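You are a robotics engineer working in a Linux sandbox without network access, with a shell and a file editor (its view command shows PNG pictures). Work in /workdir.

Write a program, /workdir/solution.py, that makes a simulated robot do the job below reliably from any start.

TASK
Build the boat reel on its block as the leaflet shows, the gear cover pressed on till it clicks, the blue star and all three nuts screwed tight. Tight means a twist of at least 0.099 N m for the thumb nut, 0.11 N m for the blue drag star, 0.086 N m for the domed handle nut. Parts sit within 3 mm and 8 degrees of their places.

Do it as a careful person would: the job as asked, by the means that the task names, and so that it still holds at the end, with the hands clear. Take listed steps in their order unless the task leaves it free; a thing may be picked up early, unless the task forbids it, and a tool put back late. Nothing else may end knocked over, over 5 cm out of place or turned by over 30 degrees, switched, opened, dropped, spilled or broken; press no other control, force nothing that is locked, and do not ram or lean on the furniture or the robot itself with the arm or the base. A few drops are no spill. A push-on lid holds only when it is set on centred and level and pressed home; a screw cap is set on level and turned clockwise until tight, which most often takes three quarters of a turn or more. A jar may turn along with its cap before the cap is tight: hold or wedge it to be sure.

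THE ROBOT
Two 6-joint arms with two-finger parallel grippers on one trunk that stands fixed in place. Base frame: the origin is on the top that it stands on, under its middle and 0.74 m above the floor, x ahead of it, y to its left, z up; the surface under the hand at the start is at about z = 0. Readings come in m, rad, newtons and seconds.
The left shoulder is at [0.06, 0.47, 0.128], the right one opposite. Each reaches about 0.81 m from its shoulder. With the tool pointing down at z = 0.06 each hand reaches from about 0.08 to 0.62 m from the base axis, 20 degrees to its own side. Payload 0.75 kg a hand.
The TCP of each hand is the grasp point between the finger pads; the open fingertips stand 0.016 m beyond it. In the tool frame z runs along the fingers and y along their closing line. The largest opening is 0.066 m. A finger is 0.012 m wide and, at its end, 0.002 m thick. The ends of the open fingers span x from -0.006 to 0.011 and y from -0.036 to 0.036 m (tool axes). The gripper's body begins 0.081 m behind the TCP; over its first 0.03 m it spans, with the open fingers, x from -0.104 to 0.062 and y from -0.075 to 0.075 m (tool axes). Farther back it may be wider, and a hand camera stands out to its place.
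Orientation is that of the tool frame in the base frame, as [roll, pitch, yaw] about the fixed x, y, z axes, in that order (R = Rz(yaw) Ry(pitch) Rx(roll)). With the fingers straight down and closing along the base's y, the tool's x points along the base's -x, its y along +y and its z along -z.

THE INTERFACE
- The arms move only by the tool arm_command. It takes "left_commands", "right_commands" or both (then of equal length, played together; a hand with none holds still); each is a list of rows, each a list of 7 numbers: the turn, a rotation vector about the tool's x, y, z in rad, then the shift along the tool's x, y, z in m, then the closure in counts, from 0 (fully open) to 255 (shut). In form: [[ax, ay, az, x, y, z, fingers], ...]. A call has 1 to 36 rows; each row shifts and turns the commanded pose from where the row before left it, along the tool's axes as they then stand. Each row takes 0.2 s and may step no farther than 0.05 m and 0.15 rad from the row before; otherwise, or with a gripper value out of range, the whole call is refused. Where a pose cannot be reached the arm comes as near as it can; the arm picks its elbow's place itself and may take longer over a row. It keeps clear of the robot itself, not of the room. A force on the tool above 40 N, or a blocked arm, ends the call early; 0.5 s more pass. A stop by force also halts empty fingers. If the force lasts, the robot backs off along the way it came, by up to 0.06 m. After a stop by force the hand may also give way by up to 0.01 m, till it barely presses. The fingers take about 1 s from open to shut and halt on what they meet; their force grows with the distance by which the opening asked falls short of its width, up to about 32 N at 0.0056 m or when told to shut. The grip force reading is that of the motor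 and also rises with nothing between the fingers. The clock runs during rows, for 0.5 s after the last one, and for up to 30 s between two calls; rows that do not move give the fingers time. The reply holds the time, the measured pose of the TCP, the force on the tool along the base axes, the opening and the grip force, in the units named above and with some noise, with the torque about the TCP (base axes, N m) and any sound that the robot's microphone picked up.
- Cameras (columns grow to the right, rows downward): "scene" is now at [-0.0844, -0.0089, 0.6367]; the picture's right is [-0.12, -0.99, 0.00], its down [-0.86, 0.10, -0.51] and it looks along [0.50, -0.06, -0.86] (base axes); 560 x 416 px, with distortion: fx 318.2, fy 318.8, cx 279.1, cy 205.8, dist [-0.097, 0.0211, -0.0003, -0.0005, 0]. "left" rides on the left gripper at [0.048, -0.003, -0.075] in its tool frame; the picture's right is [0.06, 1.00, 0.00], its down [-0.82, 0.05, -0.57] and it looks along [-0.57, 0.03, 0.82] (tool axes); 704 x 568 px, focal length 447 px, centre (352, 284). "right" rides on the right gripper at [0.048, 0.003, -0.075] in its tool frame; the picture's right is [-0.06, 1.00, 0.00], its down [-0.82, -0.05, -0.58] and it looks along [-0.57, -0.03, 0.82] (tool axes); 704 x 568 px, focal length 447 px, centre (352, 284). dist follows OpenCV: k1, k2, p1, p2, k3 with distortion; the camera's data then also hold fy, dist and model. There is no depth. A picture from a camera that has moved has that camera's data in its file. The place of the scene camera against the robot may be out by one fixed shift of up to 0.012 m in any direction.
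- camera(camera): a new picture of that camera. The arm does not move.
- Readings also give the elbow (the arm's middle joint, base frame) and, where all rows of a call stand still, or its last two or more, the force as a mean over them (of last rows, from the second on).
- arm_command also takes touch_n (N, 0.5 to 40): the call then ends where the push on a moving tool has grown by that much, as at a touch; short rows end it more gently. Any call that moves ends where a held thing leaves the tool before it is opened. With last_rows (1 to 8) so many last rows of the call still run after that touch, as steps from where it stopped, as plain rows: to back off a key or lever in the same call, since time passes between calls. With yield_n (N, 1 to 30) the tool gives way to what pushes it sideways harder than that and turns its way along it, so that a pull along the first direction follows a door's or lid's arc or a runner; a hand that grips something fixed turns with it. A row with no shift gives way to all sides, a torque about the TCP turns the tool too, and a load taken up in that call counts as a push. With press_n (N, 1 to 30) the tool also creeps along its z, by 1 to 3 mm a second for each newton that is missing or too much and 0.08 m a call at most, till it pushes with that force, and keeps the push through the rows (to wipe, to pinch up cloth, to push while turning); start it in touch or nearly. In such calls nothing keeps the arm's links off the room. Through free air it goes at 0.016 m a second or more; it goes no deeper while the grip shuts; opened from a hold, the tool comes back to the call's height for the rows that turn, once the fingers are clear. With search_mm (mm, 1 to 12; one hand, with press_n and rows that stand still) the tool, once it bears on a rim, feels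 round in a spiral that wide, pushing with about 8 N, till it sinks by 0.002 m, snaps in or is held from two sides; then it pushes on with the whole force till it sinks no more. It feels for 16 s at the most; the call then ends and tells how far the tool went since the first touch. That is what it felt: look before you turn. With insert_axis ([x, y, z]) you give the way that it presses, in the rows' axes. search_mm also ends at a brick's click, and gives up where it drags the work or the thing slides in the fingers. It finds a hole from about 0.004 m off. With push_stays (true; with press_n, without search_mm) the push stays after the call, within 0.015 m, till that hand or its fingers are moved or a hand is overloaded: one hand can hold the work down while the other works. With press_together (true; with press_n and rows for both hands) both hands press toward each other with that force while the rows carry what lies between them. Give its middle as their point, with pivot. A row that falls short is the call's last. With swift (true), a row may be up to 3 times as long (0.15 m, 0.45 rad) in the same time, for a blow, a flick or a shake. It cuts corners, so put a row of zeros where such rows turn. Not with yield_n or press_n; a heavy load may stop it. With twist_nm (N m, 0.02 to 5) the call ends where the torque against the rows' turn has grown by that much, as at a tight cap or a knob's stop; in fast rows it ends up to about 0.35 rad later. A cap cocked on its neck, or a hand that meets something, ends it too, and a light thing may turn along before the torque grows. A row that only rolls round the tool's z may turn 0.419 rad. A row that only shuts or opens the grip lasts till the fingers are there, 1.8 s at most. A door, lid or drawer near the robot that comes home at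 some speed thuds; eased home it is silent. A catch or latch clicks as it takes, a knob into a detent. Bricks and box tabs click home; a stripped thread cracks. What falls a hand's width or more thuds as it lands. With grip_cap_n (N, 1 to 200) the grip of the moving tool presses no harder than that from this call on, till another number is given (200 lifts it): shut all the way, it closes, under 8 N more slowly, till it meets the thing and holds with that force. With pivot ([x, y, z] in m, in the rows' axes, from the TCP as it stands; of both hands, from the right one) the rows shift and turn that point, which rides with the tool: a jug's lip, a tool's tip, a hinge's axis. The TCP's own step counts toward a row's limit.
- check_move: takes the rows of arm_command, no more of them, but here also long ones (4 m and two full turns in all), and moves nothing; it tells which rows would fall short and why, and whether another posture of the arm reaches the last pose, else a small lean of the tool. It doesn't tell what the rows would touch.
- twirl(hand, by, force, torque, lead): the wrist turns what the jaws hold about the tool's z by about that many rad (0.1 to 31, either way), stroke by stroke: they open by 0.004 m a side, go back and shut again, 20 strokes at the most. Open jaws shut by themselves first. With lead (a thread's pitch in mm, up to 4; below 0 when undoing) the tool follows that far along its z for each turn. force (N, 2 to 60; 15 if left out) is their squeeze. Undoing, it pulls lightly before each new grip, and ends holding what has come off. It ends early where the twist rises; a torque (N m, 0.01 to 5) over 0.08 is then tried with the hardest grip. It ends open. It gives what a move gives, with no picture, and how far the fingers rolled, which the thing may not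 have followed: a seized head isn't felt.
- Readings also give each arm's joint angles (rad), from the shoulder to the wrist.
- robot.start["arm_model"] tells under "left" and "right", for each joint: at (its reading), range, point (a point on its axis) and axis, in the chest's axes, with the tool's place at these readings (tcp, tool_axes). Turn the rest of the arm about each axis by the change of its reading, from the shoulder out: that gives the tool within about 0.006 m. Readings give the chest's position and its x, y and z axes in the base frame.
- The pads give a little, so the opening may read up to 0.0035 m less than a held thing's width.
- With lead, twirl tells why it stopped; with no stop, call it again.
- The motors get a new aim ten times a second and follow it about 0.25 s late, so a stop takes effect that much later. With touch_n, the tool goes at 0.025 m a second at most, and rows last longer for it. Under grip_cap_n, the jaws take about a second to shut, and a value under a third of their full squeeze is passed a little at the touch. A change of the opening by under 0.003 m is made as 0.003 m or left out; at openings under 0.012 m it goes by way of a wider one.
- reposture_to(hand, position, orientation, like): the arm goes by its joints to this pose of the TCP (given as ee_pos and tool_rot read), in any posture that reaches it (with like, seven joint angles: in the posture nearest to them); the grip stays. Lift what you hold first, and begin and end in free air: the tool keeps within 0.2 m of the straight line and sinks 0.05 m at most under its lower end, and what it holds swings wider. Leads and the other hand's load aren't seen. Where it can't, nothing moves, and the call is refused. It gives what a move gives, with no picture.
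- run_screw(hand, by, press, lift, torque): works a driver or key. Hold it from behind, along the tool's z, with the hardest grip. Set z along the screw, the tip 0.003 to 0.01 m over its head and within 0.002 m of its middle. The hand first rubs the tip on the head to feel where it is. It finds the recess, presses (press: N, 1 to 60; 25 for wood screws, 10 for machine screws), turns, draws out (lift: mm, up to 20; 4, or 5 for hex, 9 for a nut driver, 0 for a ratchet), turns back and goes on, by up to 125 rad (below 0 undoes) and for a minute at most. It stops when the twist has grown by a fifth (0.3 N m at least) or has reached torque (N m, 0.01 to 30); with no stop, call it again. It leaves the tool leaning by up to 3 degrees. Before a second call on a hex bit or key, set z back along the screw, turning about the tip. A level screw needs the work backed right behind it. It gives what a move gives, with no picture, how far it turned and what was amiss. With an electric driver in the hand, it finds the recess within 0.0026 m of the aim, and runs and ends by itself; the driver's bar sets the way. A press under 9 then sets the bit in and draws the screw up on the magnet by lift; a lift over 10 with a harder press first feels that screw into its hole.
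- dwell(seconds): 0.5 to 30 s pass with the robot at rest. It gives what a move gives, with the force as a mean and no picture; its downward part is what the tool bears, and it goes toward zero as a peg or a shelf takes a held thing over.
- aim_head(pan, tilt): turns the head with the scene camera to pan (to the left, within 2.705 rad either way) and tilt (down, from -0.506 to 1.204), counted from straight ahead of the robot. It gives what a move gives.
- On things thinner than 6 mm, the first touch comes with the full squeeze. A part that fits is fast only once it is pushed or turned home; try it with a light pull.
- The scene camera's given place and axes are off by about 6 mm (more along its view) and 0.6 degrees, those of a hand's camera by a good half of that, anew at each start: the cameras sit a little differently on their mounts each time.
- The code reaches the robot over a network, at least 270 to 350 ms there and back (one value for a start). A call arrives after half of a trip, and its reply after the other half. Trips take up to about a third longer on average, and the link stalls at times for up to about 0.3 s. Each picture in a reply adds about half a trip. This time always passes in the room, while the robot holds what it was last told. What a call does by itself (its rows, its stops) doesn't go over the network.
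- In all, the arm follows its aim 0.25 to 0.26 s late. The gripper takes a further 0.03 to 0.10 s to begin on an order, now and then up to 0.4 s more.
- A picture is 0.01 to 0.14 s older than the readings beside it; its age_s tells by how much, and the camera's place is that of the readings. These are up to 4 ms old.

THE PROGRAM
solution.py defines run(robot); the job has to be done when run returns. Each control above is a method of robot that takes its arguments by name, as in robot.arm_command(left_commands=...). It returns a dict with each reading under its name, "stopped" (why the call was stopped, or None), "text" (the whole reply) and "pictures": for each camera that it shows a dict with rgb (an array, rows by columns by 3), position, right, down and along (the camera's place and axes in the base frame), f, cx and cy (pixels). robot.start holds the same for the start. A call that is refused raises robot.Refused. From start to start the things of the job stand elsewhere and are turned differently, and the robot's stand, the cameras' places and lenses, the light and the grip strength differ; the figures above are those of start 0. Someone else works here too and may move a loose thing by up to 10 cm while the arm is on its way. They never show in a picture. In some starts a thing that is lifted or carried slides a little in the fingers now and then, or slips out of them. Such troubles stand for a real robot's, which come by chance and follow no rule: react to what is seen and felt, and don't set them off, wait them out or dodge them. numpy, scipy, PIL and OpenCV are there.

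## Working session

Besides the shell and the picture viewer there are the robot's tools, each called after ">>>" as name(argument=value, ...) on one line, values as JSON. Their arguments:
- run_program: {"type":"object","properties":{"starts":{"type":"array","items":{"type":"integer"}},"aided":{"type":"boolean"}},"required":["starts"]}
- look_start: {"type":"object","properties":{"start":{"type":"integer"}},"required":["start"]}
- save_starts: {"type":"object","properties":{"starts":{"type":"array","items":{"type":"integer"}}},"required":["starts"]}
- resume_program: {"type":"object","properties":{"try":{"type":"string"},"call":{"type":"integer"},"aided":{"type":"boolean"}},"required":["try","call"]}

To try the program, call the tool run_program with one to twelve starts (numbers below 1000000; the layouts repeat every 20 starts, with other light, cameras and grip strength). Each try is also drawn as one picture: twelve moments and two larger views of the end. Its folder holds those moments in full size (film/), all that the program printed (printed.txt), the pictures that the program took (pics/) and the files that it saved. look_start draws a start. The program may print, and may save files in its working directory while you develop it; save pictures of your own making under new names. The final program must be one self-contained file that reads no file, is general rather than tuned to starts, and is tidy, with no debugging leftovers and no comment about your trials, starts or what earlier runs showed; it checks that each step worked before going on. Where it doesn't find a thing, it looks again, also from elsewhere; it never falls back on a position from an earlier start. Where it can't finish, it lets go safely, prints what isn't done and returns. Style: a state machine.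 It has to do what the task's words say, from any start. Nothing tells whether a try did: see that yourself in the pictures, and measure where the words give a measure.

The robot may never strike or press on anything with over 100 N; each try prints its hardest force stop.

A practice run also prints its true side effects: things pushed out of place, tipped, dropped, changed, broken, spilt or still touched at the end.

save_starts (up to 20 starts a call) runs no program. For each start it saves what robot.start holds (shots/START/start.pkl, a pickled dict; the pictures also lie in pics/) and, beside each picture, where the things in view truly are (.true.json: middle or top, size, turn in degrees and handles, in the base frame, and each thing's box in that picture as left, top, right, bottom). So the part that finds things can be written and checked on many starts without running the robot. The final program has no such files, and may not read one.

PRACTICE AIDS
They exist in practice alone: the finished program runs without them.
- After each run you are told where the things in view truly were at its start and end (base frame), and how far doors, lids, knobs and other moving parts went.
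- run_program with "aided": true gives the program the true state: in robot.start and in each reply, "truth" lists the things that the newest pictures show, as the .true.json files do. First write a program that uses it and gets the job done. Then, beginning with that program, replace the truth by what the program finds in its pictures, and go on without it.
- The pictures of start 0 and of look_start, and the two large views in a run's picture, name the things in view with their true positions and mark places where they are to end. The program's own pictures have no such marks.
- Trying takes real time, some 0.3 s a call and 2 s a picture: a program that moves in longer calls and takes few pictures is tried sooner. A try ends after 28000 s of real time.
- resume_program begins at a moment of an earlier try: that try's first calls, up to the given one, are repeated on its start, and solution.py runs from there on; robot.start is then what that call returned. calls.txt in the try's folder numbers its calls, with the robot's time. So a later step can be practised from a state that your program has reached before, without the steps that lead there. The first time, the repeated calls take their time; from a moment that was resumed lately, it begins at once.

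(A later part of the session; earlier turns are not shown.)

```bash
cd /workdir; cat src/55_plan.py src/58_find.py
```

```text
# ---------------------------------------------------------------- planning

REGRASP_COST = 4.0
HOVER = 0.035


def disc(radius):
    return cv2.getStructuringElement(cv2.MORPH_ELLIPSE, (2 * radius + 1, 2 * radius + 1))


class Terrain:
    """The height of all that stands on the table, by the millimetre, grown by several margins."""

    CORNER, SIZE = np.array([-0.45, -0.68]), (900, 1360)

    def __init__(self, ground, bodies):
        self.grown = {0: ground.copy()}
        for body in bodies:
            points = body.pose(body.shape.skin)
            np.maximum.at(self.grown[0].reshape(-1), self.cells(points), points[:, 2].astype(np.float32))
        for last, margin in ((0, 1), (1, 3), (3, 6), (6, 12)):
            self.grown[margin] = cv2.dilate(self.grown[last], disc(margin - last))

    @classmethod
    def bare(cls, feet, leaflet):
        """The heights of the board with its stands, the leaflet behind it, the arms' feet and the mast between them."""
        x, y = np.indices(cls.SIZE) + cls.CORNER[:, None, None] / MM
        heights = np.where((np.abs(x) <= BOARD_HALF[0] / MM) & (np.abs(y) <= BOARD_HALF[1] / MM), BOARD_TOP / MM, 0.0)
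        behind, aside = ((x - leaflet.p[0] / MM) * leaflet.R[0, k] + (y - leaflet.p[1] / MM) * leaflet.R[1, k] for k in (0, 1))
        heights = np.maximum(heights, np.clip(LEAFLET_SLOPE * behind + 3, 0, 270) * (np.abs(aside) < 216))
        for cx, cy, half_x, half_y, top in STANDS:
            heights[(np.abs(x - cx) <= half_x) & (np.abs(y - cy) <= half_y)] = top
        mast = np.mean([foot([-SHOULDER[0], 0, 0]) for foot in feet], axis=0)
        posts = [(mast, 72, 20), (mast, 38, 600)] + [(foot.p, *size) for foot in feet for size in ((112, 18), (80, 260))]
        for centre, radius, top in posts:
            heights[np.hypot(x - centre[0] / MM, y - centre[1] / MM) < radius] = top
        return (heights * MM).astype(np.float32)

    def cells(self, points):
        index = ((points[..., :2] - self.CORNER.astype(points.dtype)) * 1000 + 0.5).astype(np.int32)
        return np.clip(index[..., 0], 0, self.SIZE[0] - 1) * self.SIZE[1] + np.clip(index[..., 1], 0, self.SIZE[1] - 1)

    def height(self, points, margin=0):
        return self.grown[margin].reshape(-1)[self.cells(points)]

    def covers(self, eye, points):
        """Which of the points something that stands on the board or the table hides from the eye."""
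        shares = np.linspace(0, 0.95, 50)[:, None, None] ** 2
        rays = points + shares * (eye - points)
        return (self.height(rays, 3) > np.maximum(rays[..., 2], BOARD_TOP + 1 * MM)).any(axis=0)

    def headroom(self, points, p, R, margins):
        """For each margin and tool pose: how far the lowest of the tool's points is over the terrain."""
        world = points.astype(np.float32) @ R.astype(np.float32).transpose(0, 2, 1) + p.astype(np.float32)[:, None]
        cells = self.cells(world)
        return [(world[..., 2] - self.grown[margin].reshape(-1)[cells]).min(axis=1) for margin in margins]

    def crowding(self, fingers, p, R):
        """The cost of being near things at these tool poses; infinite at a collision."""
        costs = []
        for first in range(0, len(p), 500):
            some = slice(first, first + 500)
            at1, at3, at6 = self.headroom(fingers, p[some], R[some], (1, 3, 6))
            hand6, hand12 = self.headroom(HAND_POINTS, p[some], R[some], (6, 12))
            cost = 1.5 * (at1 < 1.9 * MM) + 2.0 * (at3 < 0.5 * MM) + 0.7 * (at6 < 0) + 1.5 * (hand12 < 12 * MM)
            costs.append(np.where((at1 < 0.9 * MM) | (hand6 < 4 * MM), np.inf, cost))
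        return np.concatenate(costs) if costs else np.zeros(0)

    def free_spots(self, radius, count=8):
        """Places on the board with room round them, spread over its middle."""
        free = cv2.distanceTransform((np.abs(self.grown[0] - BOARD_TOP) < 1 * MM).astype(np.uint8), cv2.DIST_L2, 5) * MM
        grid = np.array([(x, y, BOARD_TOP) for x in np.arange(-0.09, 0.11, 0.008) for y in np.arange(-0.24, 0.241, 0.008)])
        room = free.reshape(-1)[self.cells(grid)] - radius
        worth = np.where(room > 12 * MM, np.minimum(room, 0.035) - 0.1 * np.abs(grid[:, 1]), -np.inf)
        spots = []
        while len(spots) < count and worth.max() > -np.inf:
            spots.append(grid[np.argmax(worth)])
            worth[np.linalg.norm(grid - spots[-1], axis=1) < 0.055] = -np.inf
        return spots


def approach(R):
    """The way up from a grip that keeps the fingers off the part: square to their closing line."""
    return unit(UP - R[..., 1] * R[..., 2:, 1])


def strain(arm, p, R, care):
    """The cost of the arm's posture: a stretched arm is inexact, and joints need room."""
    room, bend = arm.room(p, R), arm.joints_for(p, R)[..., 2]
    cost = care * (np.maximum(1.3 - bend, 0) / 0.3) ** 2 + 0.5 * np.maximum(1 - room / 0.06, 0) ** 2
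    return np.where(room > 0.004, cost, np.inf)


def hold_costs(arm, terrain, kind, poses, holds, rise=HOVER, care=0.5, upright=0.0):
    """The cost of holding a part at each of the poses (rows) by each of the holds (columns), and rising from there."""
    part_p, part_R = np.array([pose.p for pose in poses]), np.array([pose.R for pose in poses])
    R = (part_R[:, None] @ np.array([hold.R for hold in holds])).reshape(-1, 3, 3)
    p = (part_p[:, None] + np.array([hold.p for hold in holds]) @ part_R.transpose(0, 2, 1)).reshape(-1, 3)
    lean, cost = np.arccos(np.clip(-R[:, 2, 2], -1, 1)), np.full(len(p), np.inf)
    k = np.flatnonzero((lean < 54 * DEG) & (np.abs(R[:, 2, 1]) < 0.48))
    high = p[k] + rise * approach(R[k])
    cost[k] = (np.maximum(strain(arm, p[k], R[k], care), strain(arm, high, R[k], care * (rise != HOVER)))
               + (lean[k] / (35 * DEG)) ** 2 + upright * (lean[k] / (4 * DEG)) ** 2 + 8 * R[k, 2, 1] ** 2)
    k = np.flatnonzero(cost < 60)
    cost[k] += terrain.crowding(kind.fingers, p[k], R[k])
    k = np.flatnonzero((cost < 60) & (np.abs(R[:, 2, 1]) > 0.05))
    cost[k] += terrain.crowding(kind.fingers, p[k] + 0.6 * HOVER * approach(R[k]), R[k])
    return np.where(cost < 60, cost, np.inf).reshape(len(poses), len(holds))


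class Plan:
    """The cheapest way to bring a part to its seat: straight, or by setting it down and taking it anew."""

    def __init__(self, arms, terrain, kind, seat, place, straight=True):
        self.arms, self.terrain, self.kind, self.seat, self.straight = arms, terrain, kind, seat, straight
        spins = ROUND if kind.torque else kind.twins
        self.seats = [place * Pose(R=rot_z(2 * math.pi * k / spins)) for k in range(spins)]
        self.stages, self.stage_values = [], np.zeros(0)

    def _seat_costs(self, arm, holds):
        return hold_costs(arm, self.terrain, self.kind, [pose.shifted(self.seat.leave * UP) for pose in self.seats], holds,
                          self.seat.top - self.seat.leave + 8 * MM, care=2.0, upright=bool(self.kind.torque))

    def _onward(self, arm, holds):
        """The cost of the rest of the way, for each seat and stage (rows) and each hold (columns)."""
        costs = self._seat_costs(arm, holds) + (0 if self.straight else np.inf)
        if not self.stages:
            return costs
        return np.vstack([costs, hold_costs(arm, self.terrain, self.kind, self.stages, holds) + self.stage_values[:, None]])

    def _add_stages(self, tipped):
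        """Work out, for places where the part could be set down, what it costs to go on from there."""
        kind, groups = self.kind, []
        for n, spot in enumerate(self.terrain.free_spots(kind.radius)):
            for k in range(12):
                ways = [(Pose(), 0 if kind.twins == ROUND else k)]
                if tipped and kind.rolls:
                    lying = Pose([-kind.height / 2, 0, kind.radius], rot_y(math.pi / 2))
                    ways += [(lying, 20 + k), (lying * Pose(R=rot_z(math.pi)), 20 + k)]
                    ways += [(Pose(kind.height * UP, rot_y(math.pi)), 40)] * (kind.name == "thumb nut")
                self.stages += [Pose(spot, rot_z(k * 30 * DEG)) * way for way, _ in ways]
                groups += [50 * n + group for _, group in ways]
        if not self.stages:
            return
        costs = [hold_costs(arm, self.terrain, kind, self.stages, kind.holds) for arm in self.arms]
        onward = [self._seat_costs(arm, kind.holds).min(axis=0) for arm in self.arms]
        own = np.array([hold.cost for hold in kind.holds])
        for _ in range(4):
            best = np.full(max(groups) + 1, np.inf)
            for cost, rest in zip(costs, onward):
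                np.minimum.at(best, groups, (cost + own + rest).min(axis=1))
            self.stage_values = best[groups] + REGRASP_COST
            onward = [np.minimum(rest, (cost + self.stage_values[:, None]).min(axis=0)) for cost, rest in zip(costs, onward)]

    def _best_grasp(self, likenesses, holds, shun):
        options = [(np.inf, None)]
        for arm in self.arms:
            picks = hold_costs(arm, self.terrain, self.kind, likenesses, holds) + [hold.cost for hold in holds]
            for R in (R for shunned_arm, R in shun if shunned_arm is arm):
                alike = np.einsum("lij,hij->lh", [like.R.T @ R for like in likenesses], [hold.R for hold in holds]) > 2.85
                picks += 4.0 * alike
            usable = [k for k in np.argsort(picks.min(axis=0))[:80] if np.isfinite(picks[:, k].min())]
            if usable:
                totals = picks[:, usable].min(axis=0) + self._onward(arm, [holds[k] for k in usable]).min(axis=0)
                k = usable[np.argmin(totals)]
                options.append((totals.min(), (arm, likenesses[np.argmin(picks[:, k])], holds[k], picks[:, k].min())))
        return min(options, key=lambda option: option[0])

    def grasp(self, pose, shun=()):
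        """The arm, a likeness of the part's pose and the hold on that; or None. Tool poses like those in shun cost more."""
        likenesses = self.kind.likenesses(pose)
        self.cost, best = self._best_grasp(likenesses, self.kind.holds, shun)
        if self.cost > REGRASP_COST + 1:
            self._add_stages(tipped=pose.tilt > 60 * DEG)
            self.cost, best = self._best_grasp(likenesses, self.kind.holds, shun)
        if best is None or best[3] > 5:
            self.cost, best = min((self.cost, best), self._best_grasp(likenesses, self.kind.odd_holds(), shun),
                                  key=lambda option: option[0])
        return best and best[:3]

    def destination(self, arm, hold):
        """Where to bring the part that the arm holds so: the pose, and whether that is its seat; or None."""
        costs = self._onward(arm, [hold])[:, 0]
        if costs.min() > REGRASP_COST + 3 and not self.stages:
            self._add_stages(tipped=hold.R[2, 2] > -0.6)
            costs = self._onward(arm, [hold])[:, 0]
        best = np.argmin(costs)
        return ((self.seats + self.stages)[best], best < len(self.seats)) if np.isfinite(costs[best]) else None


def route(arm, terrain, goal, points):
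    """Joint readings that lead the tool up, over everything with these of its points, and down to goal."""
    end = arm.joints_for(goal.p, goal.R)
    count = math.ceil(max(np.abs((end - arm.q) * [20, 20, 16, 10, 10, 8]).max(), 1))
    plain = [arm.pose_at(q) for q in np.linspace(arm.q, end, count + 1)]
    R = np.array([pose.R for pose in plain])
    shoulder = arm.base.value(SHOULDER * [1, arm.mirror, 1])
    wrists = np.array([pose.p for pose in plain]) - HAND * R[:, :, 2] - shoulder
    reach, lifts = np.maximum(np.linalg.norm(wrists, axis=1), 0.58), np.zeros(count + 1)
    for _ in range(4):
        height = wrists[:, 2] + lifts
        inward = np.minimum(np.sqrt(np.maximum(reach ** 2 - height ** 2, 0)) / np.linalg.norm(wrists[:, :2], axis=1), 1)
        p = shoulder + np.c_[wrists[:, :2] * inward[:, None], height] + HAND * R[:, :, 2]
        lack = 12 * MM - terrain.headroom(points, p, R, (12,))[0]
        if lack.max() < 1 * MM:
            break
        needs = maximum_filter1d(lifts + np.clip(lack, 0, 0.12), 3)
        lifts = np.minimum(np.maximum.accumulate(needs), np.maximum.accumulate(needs[::-1])[::-1])
    across = np.clip(arm.joints_for(p, R), JOINTS_LOW - 0.1, JOINTS_HIGH)
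    across[:, 5] = np.linspace(arm.q[5], end[5], count + 1)
    rise = arm.line(arm.q, arm.pose_at(across[0]), 0.025, False) if lifts[0] > 1 * MM else []
    return rise + list(across[1:]) + arm.line(across[-1], goal, 0.02, True)


def vantage(arm, terrain, point, distance, shun=()):
    """The cost and the tool pose of a good view of the point from that far, unlike the views from the eyes in shun."""
    mount = arm.camera.place.value
    R = np.array([level(yaw * DEG) @ rot_y(lean * DEG) for yaw in range(0, 360, 15) for lean in (-10, 0, 10, 20, 30)])
    p = point - R @ mount([0, -0.1 * distance, distance])
    sights = unit(p + R @ mount.p - point)
    cost = strain(arm, p, R, 0.3) + 4 * (1 - sights[:, 2]) + 0.15 * np.abs(arm.joints_for(p, R) - arm.q).sum(axis=1)
    for eye in shun:
        cost += 3 * np.exp((sights @ unit(eye - point) - 1) / 0.1)
    rays = point + np.linspace(0.015, distance, 30)[:, None, None] * sights
    cost += 3 * (terrain.height(rays, 6) > rays[..., 2] + 10 * MM).any(axis=0)
    cost[p[:, 2] < 0.09] = np.inf
    cost[terrain.headroom(np.vstack([HAND_POINTS, finger_points(OPEN, OPEN)]), p, R, (12,))[0] < 25 * MM] = np.inf
    return cost.min(), Pose(p[np.argmin(cost)], R[np.argmin(cost)])
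# ---------------------------------------------------------------- recognising parts

def edge_tensor(rgb):
    """The products xx, xy and yy of the picture's relative slopes."""
    rgb = rgb.astype(np.float32)
    brightness = cv2.blur(rgb.mean(axis=2), (5, 5))[..., None] + 25
    dx, dy = (cv2.Sobel(rgb, -1, x, 1 - x) / 8 / brightness for x in (1, 0))
    return np.stack([(dx * dx).sum(axis=2), (dx * dy).sum(axis=2), (dy * dy).sum(axis=2)], axis=-1)


def spots_in(view, terrain):
    """How bold, and where, edges run in more than one direction, apart from what stands on the terrain. The boldest come first."""
    grid = np.stack(np.meshgrid(np.arange(1.5, view.width, 4), np.arange(1.5, view.height, 4)), axis=-1)
    ground = view.on_level(grid.reshape(-1, 2), 0.0)
    bare = ~terrain.covers(view.pose.p, ground) & (np.linalg.norm(ground - view.pose.p, axis=1) < 0.42)
    bare &= np.linalg.norm(np.abs(view.on_level(grid.reshape(-1, 2), BOARD_TOP)[:, :2]) - BOARD_HALF, axis=1) > 9 * MM
    bare = cv2.resize(bare.reshape(grid.shape[:2]).astype(np.uint8), (view.width, view.height), interpolation=cv2.INTER_NEAREST)
    tensor = edge_tensor(view.rgb)
    tensor *= (cv2.erode(bare & view.free, disc(3)) / (tensor[..., 0] + tensor[..., 2] + 0.12 ** 2))[..., None]
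    scale = 4 * MM * view.f / view.pose.p[2]
    xx, xy, yy = cv2.GaussianBlur(tensor, (0, 0), scale).transpose(2, 0, 1)
    bold = (xx + yy) / 2 - np.hypot((xx - yy) / 2, xy)
    peaks = np.argwhere((bold >= cv2.dilate(bold, disc(round(2.5 * scale)))) & (bold > 0.03))
    return sorted(((bold[v, u], np.array([u, v], float)) for v, u in peaks), key=lambda spot: -spot[0])


def restings(kind, turns, point, terrain):
    """How a part with one of these orientations can rest near point: its middle's height, its orientation and
    whether it is tipped off a step."""
    around = arc(0, 0, kind.radius + 5 * MM, 0, 345, 24) @ np.eye(2, 3)
    uphill, skin = terrain.height(point + around) @ around, kind.shape.skin[::5] - kind.middle
    tries = [(0, 0)]
    if np.linalg.norm(uphill) > 1e-5:
        tries += [(1, 0), (-1, 0)] + [(0, tip) for tip in (12, 24, 36) if kind.radius > 12 * MM]
    poses = {}
    for (k, turn), (slide, tip) in itertools.product(enumerate(turns), tries):
        R = rot(np.cross(unit(uphill), UP) * tip * DEG) @ turn
        points = skin @ R.T + slide * (kind.radius + 5 * MM) * unit(uphill)
        height = (terrain.height(point + points) - points[:, 2]).max()
        poses[k, tip, round(height / (2 * MM))] = height, R, tip > 0
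    return list(poses.values())


class Sighting(Body):
    """A part of some kind, fitted to pictures from a guess. worth tells how well it fits them, from 0 to 1."""

    def __init__(self, kind, pose, tipped, views, known):
        belief, views = Belief(), [copy.copy(view) for view in views]
        body = Placed(belief, kind.shape, pose, spread(1.5, 5 if tipped else 0.7, 3 if tipped else 0.4, 5))
        cameras = [Placed(belief, None, view.pose, spread(0.8, 0.1)) for view in views]
        for view, camera in zip(views, cameras):
            belief.absorb(view, camera, [body], known, widest=3)
        super().__init__(kind.shape, body.pose)
        for view, camera in zip(views, cameras):
            view.pose = camera.pose
        self.kind, self.tipped, self.middle = kind, tipped, self.pose(kind.middle)
        self.raw = raw = np.array([self._fit(view, known) for view in views])
        lengths, shares, true, flaws = raw.T
        self.worth = shares @ lengths / (lengths.sum() + 1) * self._colour_fit(views[0])
        self.evidence = (self.worth - 0.5) * lengths.sum() / len(views)

    def _fit(self, view, known):
        """How much of its edges the view shows, the share that is found, and the share of its surface that is not plain."""
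        edges = Edges(view, self, known, 3)
        if len(edges.points) < 5:
            return 0, 0, 0, 0
        across, along = view.slopes(edges.pixels, edges.normals), view.slopes(edges.pixels, edges.normals[:, ::-1] * [1, -1])
        lengths, found = edges.lengths(), edges.match(view.pose, self.pose, 1.0)[1] / edges.weights / 0.8
        true = found * np.clip(2 * across / (across + along + 1e-9) - 0.5, 0, 1)
        some = slice(None, None, len(self.shape.skin) // 600 + 1)
        points, walls = self.pose(self.shape.skin[some]), self.shape.walls[some]
        pixels, depth = view.project(points)
        bare = view.shows(pixels, depth) & ~np.any([body.hides(view.pose.p, points, -0.5 * MM) for body in (self, *known)], axis=0)
        bare &= np.linalg.norm(pixels[:, None] - edges.pixels, axis=2).min(axis=1) > 3.5
        flaws = 0
        if bare.any():
            up = unit(view.project(points + 0.1 * MM * self.pose.R[:, 2])[0] - pixels)[bare]
            slope = view.slopes(pixels[bare], up) + ~walls[bare] * view.slopes(pixels[bare], up[:, ::-1] * [1, -1])
            flaws = np.mean(slope / (slope + 0.07 ** 2))
        return lengths.sum(), found @ lengths / lengths.sum(), true @ lengths / lengths.sum(), flaws

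    def _colour_fit(self, view):
        pixels, depth = view.project(self.pose(self.shape.skin[::7]))
        shown = view.shows(pixels, depth)
        if shown.mean() < 0.6:
            return 0.0
        brass = np.percentile(colour_cues(view.sample(pixels[shown][None])[0])[:, BRASS], 65)
        lack = {BRASS: 0.18 - brass, LIGHT: brass - 0.15, DARK: brass - 0.15}.get(self.kind.colour, 0)
        return float(np.clip(1 - 4 * lack, 0, 1))

    def rests_on(self, terrain):
        """Whether it neither floats nor sticks in other things."""
        points = self.pose(self.shape.skin[::3])
        return (points[:, 2] - terrain.height(points, 1)).min() < 3 * MM and np.mean(points[:, 2] < terrain.height(points) - 2 * MM) < 0.2


def sightings(kind, pixel, views, terrain, known):
    """The ways in which a part of this kind could be what the first view shows near that pixel."""
    view, half, reach = views[0], 56, 22
    point = view.on_level(pixel, terrain.height(view.on_level(pixel, BOARD_TOP)) + kind.middle[2])
    zoom = min(17 * np.linalg.norm(point - view.pose.p) / (kind.size * view.f), 1.5)
    patch = cv2.getRectSubPix(view.rgb, (round((2 * half + 1) / zoom),) * 2, tuple(pixel))
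    tensor, angles = edge_tensor(cv2.resize(patch, (2 * half + 1,) * 2, interpolation=cv2.INTER_AREA)), np.arange(8) * math.pi / 8
    across = np.maximum(tensor @ np.array([np.cos(angles) ** 2, np.sin(2 * angles), np.sin(angles) ** 2], np.float32), 0)
    maps = across / (across + 0.05 ** 2) * (across / (tensor[..., :1] + tensor[..., 2:] + 1e-9)) ** 3
    windows = sliding_window_view(cv2.GaussianBlur(maps, (0, 0), 0.7), (2 * reach + 1,) * 2, axis=(0, 1))
    found = []
    for turns in kind.ways():
        guesses = []
        for height, R, tipped in restings(kind, turns, point, terrain):
            edges = Edges(view, Body(kind.shape, Pose(view.on_level(pixel, height) - R @ kind.middle, R)), reach=0)
            u, v = np.clip(np.round((edges.pixels - pixel) * zoom).astype(int) + half - reach, 0, 2 * (half - reach)).T
            way = np.round(np.arctan2(edges.normals[:, 1], edges.normals[:, 0]) * 8 / math.pi).astype(int) % 8
            lengths = edges.lengths()
            scores = np.tensordot(lengths, windows[v, u, way], 1) / (lengths.sum() + 2 / zoom)
            shift = (np.array(np.unravel_index(np.argmax(scores), scores.shape)[::-1]) - reach) / zoom
            guesses.append((scores.max(), Pose(view.on_level(pixel + shift, height) - R @ kind.middle, R), tipped))
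        guesses.sort(key=lambda guess: -guess[0])
        found += [Sighting(kind, pose, tipped, views, known) for score, pose, tipped in guesses[:3] if score > 0.28]
    return [sighting for sighting in found if sighting.rests_on(terrain)]
```

```bash
cd /workdir; cat src/60_cell.py src/65_search.py src/70_hand.py
```

```text
# ---------------------------------------------------------------- the work place

class Trouble(Exception):
    """A step did not work."""


class Part(Placed):
    """One of the reel's parts. It has a seat once it is mounted."""

    def __init__(self, belief, kind, pose, sigma):
        super().__init__(belief, kind.shape, pose, sigma)
        self.kind, self.seat = kind, None

    def loosen(self, *sigmas, **more):
        self.belief.loosen(self.place, spread(*sigmas, **more))


class Cell:
    """The robot and what it knows of its surroundings, in the board's axes."""

    def __init__(self, robot):
        self.robot, self.belief, self.kinds = robot, Belief(), make_kinds()
        self.arms = [Arm(robot, side, self.belief) for side in ("left", "right")]
        self.parts, self.missing, self.working = [], [self.kinds[seat.kind] for seat in SEATS], None
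        self.board = Placed(self.belief, board_shape(), Pose(), np.zeros(6))
        self.frame = Placed(self.belief, frame_shape(), Pose(SPINDLE), spread(0.3, 0, 0, 0.2))
        self.leaflet = Placed(self.belief, leaflet_shape(), Pose([0.183, 0, 0]), np.array([10 * MM, 45 * MM, 0, 0, 0, 3 * DEG]))
        self.base, self.ground = Pose(), None

    def find_board(self):
        """Spread the arms, look down with the head and set up the board's axes."""
        for arm in self.arms:
            arm.renew_aim()
            arm.go(self.parking(arm), pace=0.04)
        for pan, tilt, ahead in ((0, 1.1, 0.28), (0.15, 1.0, 0.36), (-0.15, 1.2, 0.22)):
            self.robot.aim_head(pan=pan, tilt=tilt)
            view, belief = View(self.robot.camera(camera="scene")["pictures"]["scene"]), Belief()
            board = Placed(belief, self.board.shape, Pose([ahead, 0, 0]), spread(60, 0, 0, 6))
            head = Placed(belief, None, view.pose, spread(7, 0.5))
            if belief.lock_on(view, head, [board])[0][0] > 0.7:
                break
        else:
            raise Trouble("the board is not to be seen")
        self.base = board.pose.inv()
        for arm in self.arms:
            arm.base.value = self.base
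        head = Placed(self.belief, None, self.base * head.pose, spread(3, 0.5))
        self.belief.absorb(view, head, [self.board, self.frame])
        self.belief.lock_on(view, head, [self.leaflet])
        self.leaflet.belief.loosen(self.leaflet.place, spread(1.5, 0, 0, 0.4))
        self.map_ground()

    def map_ground(self):
        self.ground = Terrain.bare([arm.base.value * Pose(SHOULDER * [1, arm.mirror, 0]) for arm in self.arms], self.leaflet.pose)

    def calibrate(self, arm):
        """Learn where the camera sits on the hand and what the joints' readings are off by. Gives the views."""
        out, backdrop = -arm.mirror, View(self.robot.start["pictures"][arm.side])
        backdrop.rgb = np.maximum(backdrop.rgb, arm.picture().rgb)
        for x, y, yaw in ((0.0, 0.12, 1.2), (0.02, 0.1, 1.8), (-0.04, 0.16, 0.8)):
            self.travel(arm, Pose([x, out * y, 0.24], level(arm.mirror * yaw)))
            view, before = arm.picture(), self.belief.snapshot()
            backdrop.rgb = np.maximum(backdrop.rgb, view.rgb)
            if self.belief.lock_on(backdrop, arm.camera, [arm.fingers])[0][0] > 0.88:
                arm.mask_fingers(view)
                if self.belief.lock_on(view, arm.camera, [self.board, self.frame])[1][0] > 0.65:
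                    break
            self.belief.restore(before)
        else:
            raise Trouble(f"the {arm.side} hand's camera does not show what it should")
        views = []
        for x, y, z, yaw in ((-0.03, 0.07, 0.19, 1.2), (-0.04, 0.04, 0.17, 2.4), (-0.04, 0.03, 0.16, 0.0),
                             (0.04, 0.12, 0.12, 2.0), (-0.05, 0.15, 0.11, 1.4)):
            arm.go(Pose([x, out * y, z], level(arm.mirror * yaw)))
            views.append(self.look(arm))
            if len(views) == 1:
                arm.learn_friction()
        self.map_ground()
        return views

    @staticmethod
    def parking(arm):
        return arm.base.value * Pose([0.32, -0.47 * arm.mirror, 0.24], DOWN)

    def bodies(self):
        return [self.board, self.frame, self.leaflet, *self.parts]

    def terrain(self, without=None, more=()):
        standing = [part for part in self.parts if part is not without and part.carrier not in self.arms]
        return Terrain(self.ground, [self.frame, *standing, *more])

    def place_of(self, seat):
        """The pose of a part that sits on this seat."""
        host = next((part for part in self.parts if part.kind.name == seat.host and part.seat), None)
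        if seat.host != "frame" and not host:
            return self.place_of(next(other for other in SEATS if other.kind == seat.host)) * Pose(seat.point)
        return (host or self.frame).pose * Pose(seat.point)

    def add(self, sighting):
        tipped = sighting.tipped
        self.parts.append(Part(self.belief, sighting.kind, sighting.pose, spread(1.2, 3 if tipped else 0.5, 1.5 if tipped else 0.4, 2)))
        self.missing.remove(sighting.kind)

    def lose(self, part):
        self.parts.remove(part)
        self.missing.append(part.kind)

    def jolt(self):
        """The frame's block stands loose, and may have shifted under a touch."""
        self.belief.loosen(self.frame.place, spread(0.4, 0, 0, 0.3))

    def look(self, arm):
        """Take a picture with the hand's camera and fit what is known to it. Parts that are not there are left out."""
        view, bodies, before = arm.picture(), self.bodies(), self.belief.snapshot()
        view.support = dict(zip(bodies, self.belief.absorb(view, arm.camera, bodies)))
        view.absent = [body for body in bodies[2:] if view.support[body][1] > 8 and view.support[body][0] < 0.45]
        if view.absent:
            self.belief.restore(before)
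            self.belief.absorb(view, arm.camera, [body for body in bodies if body not in view.absent], view.absent)
        return view

    def peek(self, point, distance, terrain, shun=()):
        """A view of the point by the arm that gets the better one, or None."""
        options = [(*vantage(arm, terrain, point, distance, shun), arm) for arm in self.arms]
        cost, pose, arm = min(options, key=lambda option: option[0] + 0.7 * (option[2] is not self.working))
        if cost == np.inf:
            return None
        self.travel(arm, pose)
        return self.look(arm)

    def travel(self, arm, goal):
        """Bring the tool to goal over all that stands in the way, with the other arm parked."""
        if self.working not in (arm, None):
            self.travel(self.working, self.parking(self.working))
        self.working = arm
        if not arm.aim_known:
            arm.renew_aim()
        loads = [part.place.value(part.shape.skin[::23]) for part in self.parts if part.carrier is arm]
        arm.drive(route(arm, self.terrain(), goal, np.vstack([HAND_POINTS, finger_points(arm.gap, arm.gap), *loads])))
        if arm.diverted:
            raise Trouble("the arm was stopped on its way")
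# ---------------------------------------------------------------- searching the table

FAR, NEAR = 0.27, 0.175
SURE, LIKELY, FAINT = 0.8, 0.63, 0.5


class Search:
    """Looks for the parts that are missing: where they are expected, then wherever something stands out."""

    def __init__(self, cell, near=None, thorough=False):
        self.cell, self.thorough, self.terrain = cell, thorough, cell.terrain()
        self.views, self.leads, self.places, self.examined = [], [], [], []
        x, y = np.meshgrid(np.arange(-0.32, 0.24, 0.01), np.arange(-0.46, 0.461, 0.01), indexing="ij")
        self.grid = np.stack([x, y, 0 * x], axis=-1)
        self.grid[..., 2] = np.minimum(self.terrain.height(self.grid), BOARD_TOP) + 8 * MM
        self.hope = np.exp(-np.linalg.norm(np.maximum(np.abs(self.grid[..., :2]) - BOARD_HALF - 0.05, 0), axis=-1) / 0.04)
        if near is not None:
            self.hope += 20 * np.exp(-np.sum((self.grid - near)[..., :2] ** 2, axis=-1) / (2 * 0.07 ** 2))
        self.hope *= (self.terrain.height(self.grid) < 0.1) & (cell.base.inv()(self.grid)[..., 0] > -0.04)

    def chosen(self):
        """The sightings that account best for the missing parts, one at each place."""
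        values = np.zeros((len(self.places), len(self.cell.missing)))
        for i, rivals in enumerate(self.places):
            for j, kind in enumerate(self.cell.missing):
                if kind in rivals and rivals[kind].evidence > 0.5 * max(rival.evidence for rival in rivals.values()):
                    values[i, j] = rivals[kind].evidence
        return [self.places[i][self.cell.missing[j]] for i, j in zip(*linear_sum_assignment(-values)) if values[i, j] > 0]

    def complete(self, least):
        return sum(sighting.worth > least for sighting in self.chosen()) == len(self.cell.missing)

    def note(self, found):
        """Keep the best sighting of each kind at one place."""
        rivals = {sighting.kind: sighting for sighting in sorted(found, key=lambda s: s.evidence) if sighting.worth > LIKELY}
        if rivals:
            self.places.append(rivals)
            self.terrain = self.cell.terrain(more=self.chosen())

    def study(self, view):
        """Note what a picture shows to be bare, and what in it is worth a closer look."""
        flat = self.grid.reshape(-1, 3)
        seen = (np.linalg.norm(flat - view.pose.p, axis=1) < 0.35) & ~self.terrain.covers(view.pose.p, flat)
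        for shift in ((8, 0, 0), (-8, 0, 0), (0, 8, 0), (0, -8, 0)):
            seen &= view.shows(*view.project(flat + np.array(shift) * MM))
        self.hope[seen.reshape(self.hope.shape)] *= 0.03
        self.leads += [(bold, point, view) for bold, _, point in self.spots(view)[:12]]
        self.views = self.views[-11:] + [view]

    def spots(self, view):
        """Boldness, pixel and place of what stands out. A thorough search looks on top of known things as well."""
        return [(bold, pixel, view.on_level(pixel, self.terrain.height(view.on_level(pixel, BOARD_TOP)) * 0.5 + BOARD_TOP))
                for bold, pixel in spots_in(view, Terrain(self.cell.ground, []) if self.thorough else self.terrain)]

    def showing(self, point, views, margin=8 * MM):
        return [view for view in views if view.shows(*view.project(point + margin * np.vstack([np.eye(3), -np.eye(3)]))).all()]

    def peek(self, point, distance, shun=()):
        view = self.cell.peek(point, distance, self.terrain, [view.pose.p for view in shun])
        if view:
            self.study(view)
        return view

    def expect(self, kind, poses):
        """See whether a part is at one of these poses, which lie close together."""
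        point, known = poses[0](kind.middle), [self.cell.frame, *self.cell.parts]
        views = sorted(self.showing(point, self.views, kind.size / 2), key=lambda view: np.linalg.norm(view.pose.p - point))[:2]
        for _ in range(2):
            found = [Sighting(kind, pose, False, views, known) for pose in poses if len(views) == 2]
            if any(sighting.worth > SURE for sighting in found):
                break
            views = [view for view in [self.peek(point, NEAR, views[:1])] if view] + views[:1]
        else:
            found = [Sighting(kind, pose, False, views, known) for pose in poses if views]
        self.note([sighting for sighting in found if sighting.worth > (SURE + LIKELY) / 2])

    def follow(self, point, source):
        """Look closely at a place, from two sides if need be."""
        views, found, known = [source], [], [self.cell.frame, *self.cell.parts, *self.chosen()]
        taken = [sighting.kind for sighting in self.chosen() if sighting.worth > SURE]
        kinds = [kind for kind in dict.fromkeys(self.cell.missing) if taken.count(kind) < self.cell.missing.count(kind)]
        self.examined.append(point)
        for _ in range(2):
            view = self.peek(point, NEAR, views)
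            if not view:
                break
            views.insert(0, view)
            found = [Sighting(old.kind, old.pose, old.tipped, views, known) for old in found if old.worth > FAINT]
            pixels = [pixel for _, pixel, place in self.spots(view) if np.linalg.norm((place - point)[:2]) < 0.025]
            for pixel in pixels[:3]:
                found += [sighting for kind in kinds for sighting in sightings(kind, pixel, views, self.terrain, known)]
                if any(sighting.worth > SURE for sighting in found):
                    break
            best = max(found, key=lambda sighting: sighting.evidence, default=None)
            if not best or not FAINT < best.worth < SURE:
                break
            point = best.middle
        self.note([sighting for sighting in found if np.linalg.norm(sighting.middle - best.middle) < best.kind.size])

    def next_lead(self, least):
        """The nearest lead of at least that boldness that nothing accounts for yet."""
        def open_lead(bold, point, view):
            return (all(np.linalg.norm((point - place)[:2]) > 12 * MM for place in self.examined) and
                    all(np.linalg.norm(np.cross(sighting.middle - view.pose.p, unit(point - view.pose.p))) > sighting.kind.size + 3 * MM
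                        for sighting in self.chosen()))

        self.leads, here = [lead for lead in self.leads if open_lead(*lead)], self.cell.working.pose.p
        return max((lead for lead in self.leads if lead[0] > least), default=None,
                   key=lambda lead: lead[0] - 0.5 * np.linalg.norm(lead[1] - here))

    def run(self):
        """Go on till all missing parts are seen for sure or nothing is left to look at, and take in what is found."""
        for _ in range(60):
            if self.complete(SURE):
                break
            chances = cv2.GaussianBlur(self.hope, (0, 0), 4, borderType=cv2.BORDER_CONSTANT)
            spent = chances.max() < (0.15 if self.complete(LIKELY) else 0.04)
            lead = self.next_lead(0.05 if spent and not self.complete(LIKELY) else 0.09)
            if lead:
                self.follow(*lead[1:])
            elif spent:
                break
            else:
                cell = np.unravel_index(np.argmax(chances * self.hope ** 0.1), chances.shape)
                self.peek(self.grid[cell], FAR, self.views if self.thorough else ())
                self.hope[np.linalg.norm(self.grid - self.grid[cell], axis=-1) < 0.025] *= 0.3
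        for sighting in self.chosen():
            self.cell.add(sighting)
# ---------------------------------------------------------------- handling one part

PITCH = 1 * MM
STROKE = 4.9


class Handling:
    """What one arm does with one part."""

    def __init__(self, cell, arm, part):
        self.cell, self.arm, self.part, self.kind = cell, arm, part, part.kind
        self.seat, self.target = None, Pose()

    @property
    def place(self):
        """Where the part is to go: target counts from its seat, if it has one."""
        return self.cell.place_of(self.seat) * self.target if self.seat else self.target

    @property
    def offset(self):
        """The part's pose as seen from where it is to go."""
        return self.place.inv() * self.part.pose

    def holding(self, up):
        """The tool pose at which the held part is that far over its place."""
        return self.place.shifted(up * (self.place.R[:, 2] if self.seat else UP)) * self.part.place.value.inv()

    def look(self):
        view = self.cell.look(self.arm)
        if self.part in view.absent:
            raise Trouble(f"the {self.kind.name} is not where it was")
        return view

    def check(self):
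        if self.arm.diverted:
            raise Trouble(f"the arm was stopped with the {self.kind.name}")

    def opening(self, tool, width):
        """The widest handy gap for which the fingers have room at this tool pose."""
        terrain = self.cell.terrain(self.part)
        for spare in (14, 11, 8, 6):
            gap = min(width + spare * MM, OPEN)
            if terrain.headroom(finger_points(width, gap), tool.p[None], tool.R[None], (3,))[0][0] > 0.9 * MM:
                break
        return gap

    def close_on(self, width):
        self.arm.grip(0)
        if not -4.5 * MM < self.arm.gap - width < 3 * MM:
            raise Trouble(f"the fingers did not close on the {self.kind.name}")

    def pick(self, likeness, hold):
        arm, part = self.arm, self.part
        part.place.value, self.hold = likeness, hold

        def goal(up):
            tool = part.pose * hold
            return tool.shifted(up * approach(tool.R))

        self.cell.travel(arm, goal(HOVER))
        arm.grip(self.opening(goal(0), hold.width), 0)
        self.look()
        arm.go(goal(0.4 * HOVER), pace=0.01)
        self.look()
        arm.go(goal(0), pace=0.005)
        self.check()
        self.look()
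        arm.settle(goal(0), TIP * UP, 0.6 * MM, 3)
        self.close_on(hold.width)
        part.hand_to(arm)
        part.loosen(0.7, 1.5)
        self.look()
        arm.go(arm.pose.shifted(0.025 * approach(arm.pose.R)), pace=0.008)
        self.check()
        part.loosen(0.4, 1)
        self.look()

    def carry(self, up):
        """Bring the part over its place, and see how it lies in the fingers by now."""
        self.cell.travel(self.arm, self.holding(up + 12 * MM))
        self.part.loosen(0.4, 1)
        self.look()
        self.arm.go(self.holding(up + 1 * MM), pace=0.005)
        self.check()
        self.look()

    def centre(self, up):
        """Hold the part exactly over its place."""
        for _ in range(4):
            self.arm.settle(self.holding(up), self.part.place.value.p, 0.3 * MM, 4)
            self.check()
            self.look()
            if np.linalg.norm(self.offset.p[:2]) < 0.4 * MM:
                break

    def lower(self, up):
        way = self.offset.p[2] - up
        if way > 0.5 * MM:
            self.arm.go(self.holding(up), pace=max(1.5 * MM, way / 10), free=False)
            self.check()

    def press(self, force, **options):
        """Push straight down on the part's place."""
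        axis = self.arm.pose.R.T @ -self.place.R[:, 2]
        reply = self.arm.send([self.arm.still] * (2 if options else 15), press_n=force, insert_axis=axis.tolist(), **options)
        self.part.loosen(0.7, 2)
        self.cell.jolt()
        self.look()
        return reply

    def slide_on(self):
        """Lower the part along its pin, feeling for the way where it catches on a rim."""
        for rim in self.seat.rims:
            if self.offset.p[2] > rim + 4 * MM:
                self.lower(rim + 2 * MM)
            self.lower(max(rim - 5 * MM, self.seat.leave - 1.5 * MM))
            if self.offset.p[2] > rim - 1.7 * MM:
                self.press(6, search_mm=2)
            if self.offset.p[2] > rim - 1.7 * MM:
                return False
        self.lower(self.seat.leave)
        return True

    def let_go(self):
        arm, part = self.arm, self.part
        arm.grip(self.opening(arm.pose, self.hold.width), 1)
        part.hand_to(self.seat and self.cell.frame)
        arm.go(arm.pose.shifted(0.03 * approach(arm.pose.R)), pace=0.01)

    def _rolled(self, upright, roll, pivot, sunk=0.0):
        """The tool rolled from the orientation upright, with its point pivot on the part's axis."""
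        R = upright @ rot_z(roll)
        return Pose(self.place([0, 0, self.offset.p[2] + self.kind.grip[2] - sunk]) - R @ pivot, R)

    def screw(self):
        """Turn the part down its thread, stroke by stroke, till it is tight."""
        arm, part, kind = self.arm, self.part, self.kind
        upright = arm.pose.R @ rot_z(-arm.mirror * arm.q[5])
        pivot = part.place.value(kind.grip[2] * UP)
        part.hand_to(self.cell.frame)
        for stroke in range(20):
            first, yaw = arm.mirror * arm.q[5], part.pose.yaw
            rolls = np.arange(first, min(first + STROKE, 2.8), 0.144)[1:]
            if len(rolls) > 2:
                poses = [self._rolled(upright, roll, pivot, (roll - first) * PITCH / (2 * math.pi)) for roll in rolls]
                assert np.linalg.norm(poses[0].p - arm.pose.p) < 4 * MM
                arm.drive([arm.joints_for(pose.p, pose.R) for pose in poses], free=False, rest=3, twist_nm=1.5 * kind.torque)
            turned = arm.mirror * arm.q[5] - first
            part.place.value *= Pose(-turned * PITCH / (2 * math.pi) * UP, rot_z(-turned))
            part.loosen(0.2, 0.5, 0.5, 2)
            self.cell.jolt()
            stopped = arm.reply["stopped"]
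            self.note("stroke %.2f" % turned)
            if stopped:
                for _ in range(4):
                    arm.drive([arm.q + [0, 0, 0, 0, 0, arm.mirror * 0.05]], free=False, rest=8)
                    self.note("proof")
            arm.grip(min(2 * kind.radius + 10 * MM, OPEN), 0)
            if stopped:
                return
            pivot = np.array([0.5 * MM, math.copysign(kind.grip[1], pivot[1]), TIP - kind.depth * MM])
            roll = -2.2
            if kind.twins != ROUND:
                hold_yaw = Pose(R=(part.pose * self.hold).R @ DOWN).yaw
                roll += wrap(Pose(R=upright @ rot_z(roll) @ DOWN).yaw - hold_yaw + 0.2, 2 * math.pi / kind.twins) - 0.2
            centred = pivot * [1, 0, 1]
            arm.go(self._rolled(upright, arm.mirror * arm.q[5], centred), self._rolled(upright, roll, centred), free=False)
            self.look()
            arm.settle(self._rolled(upright, roll, pivot), pivot, 0.8 * MM, 3)
            self.close_on(kind.width)
            self.note("gripped")
```

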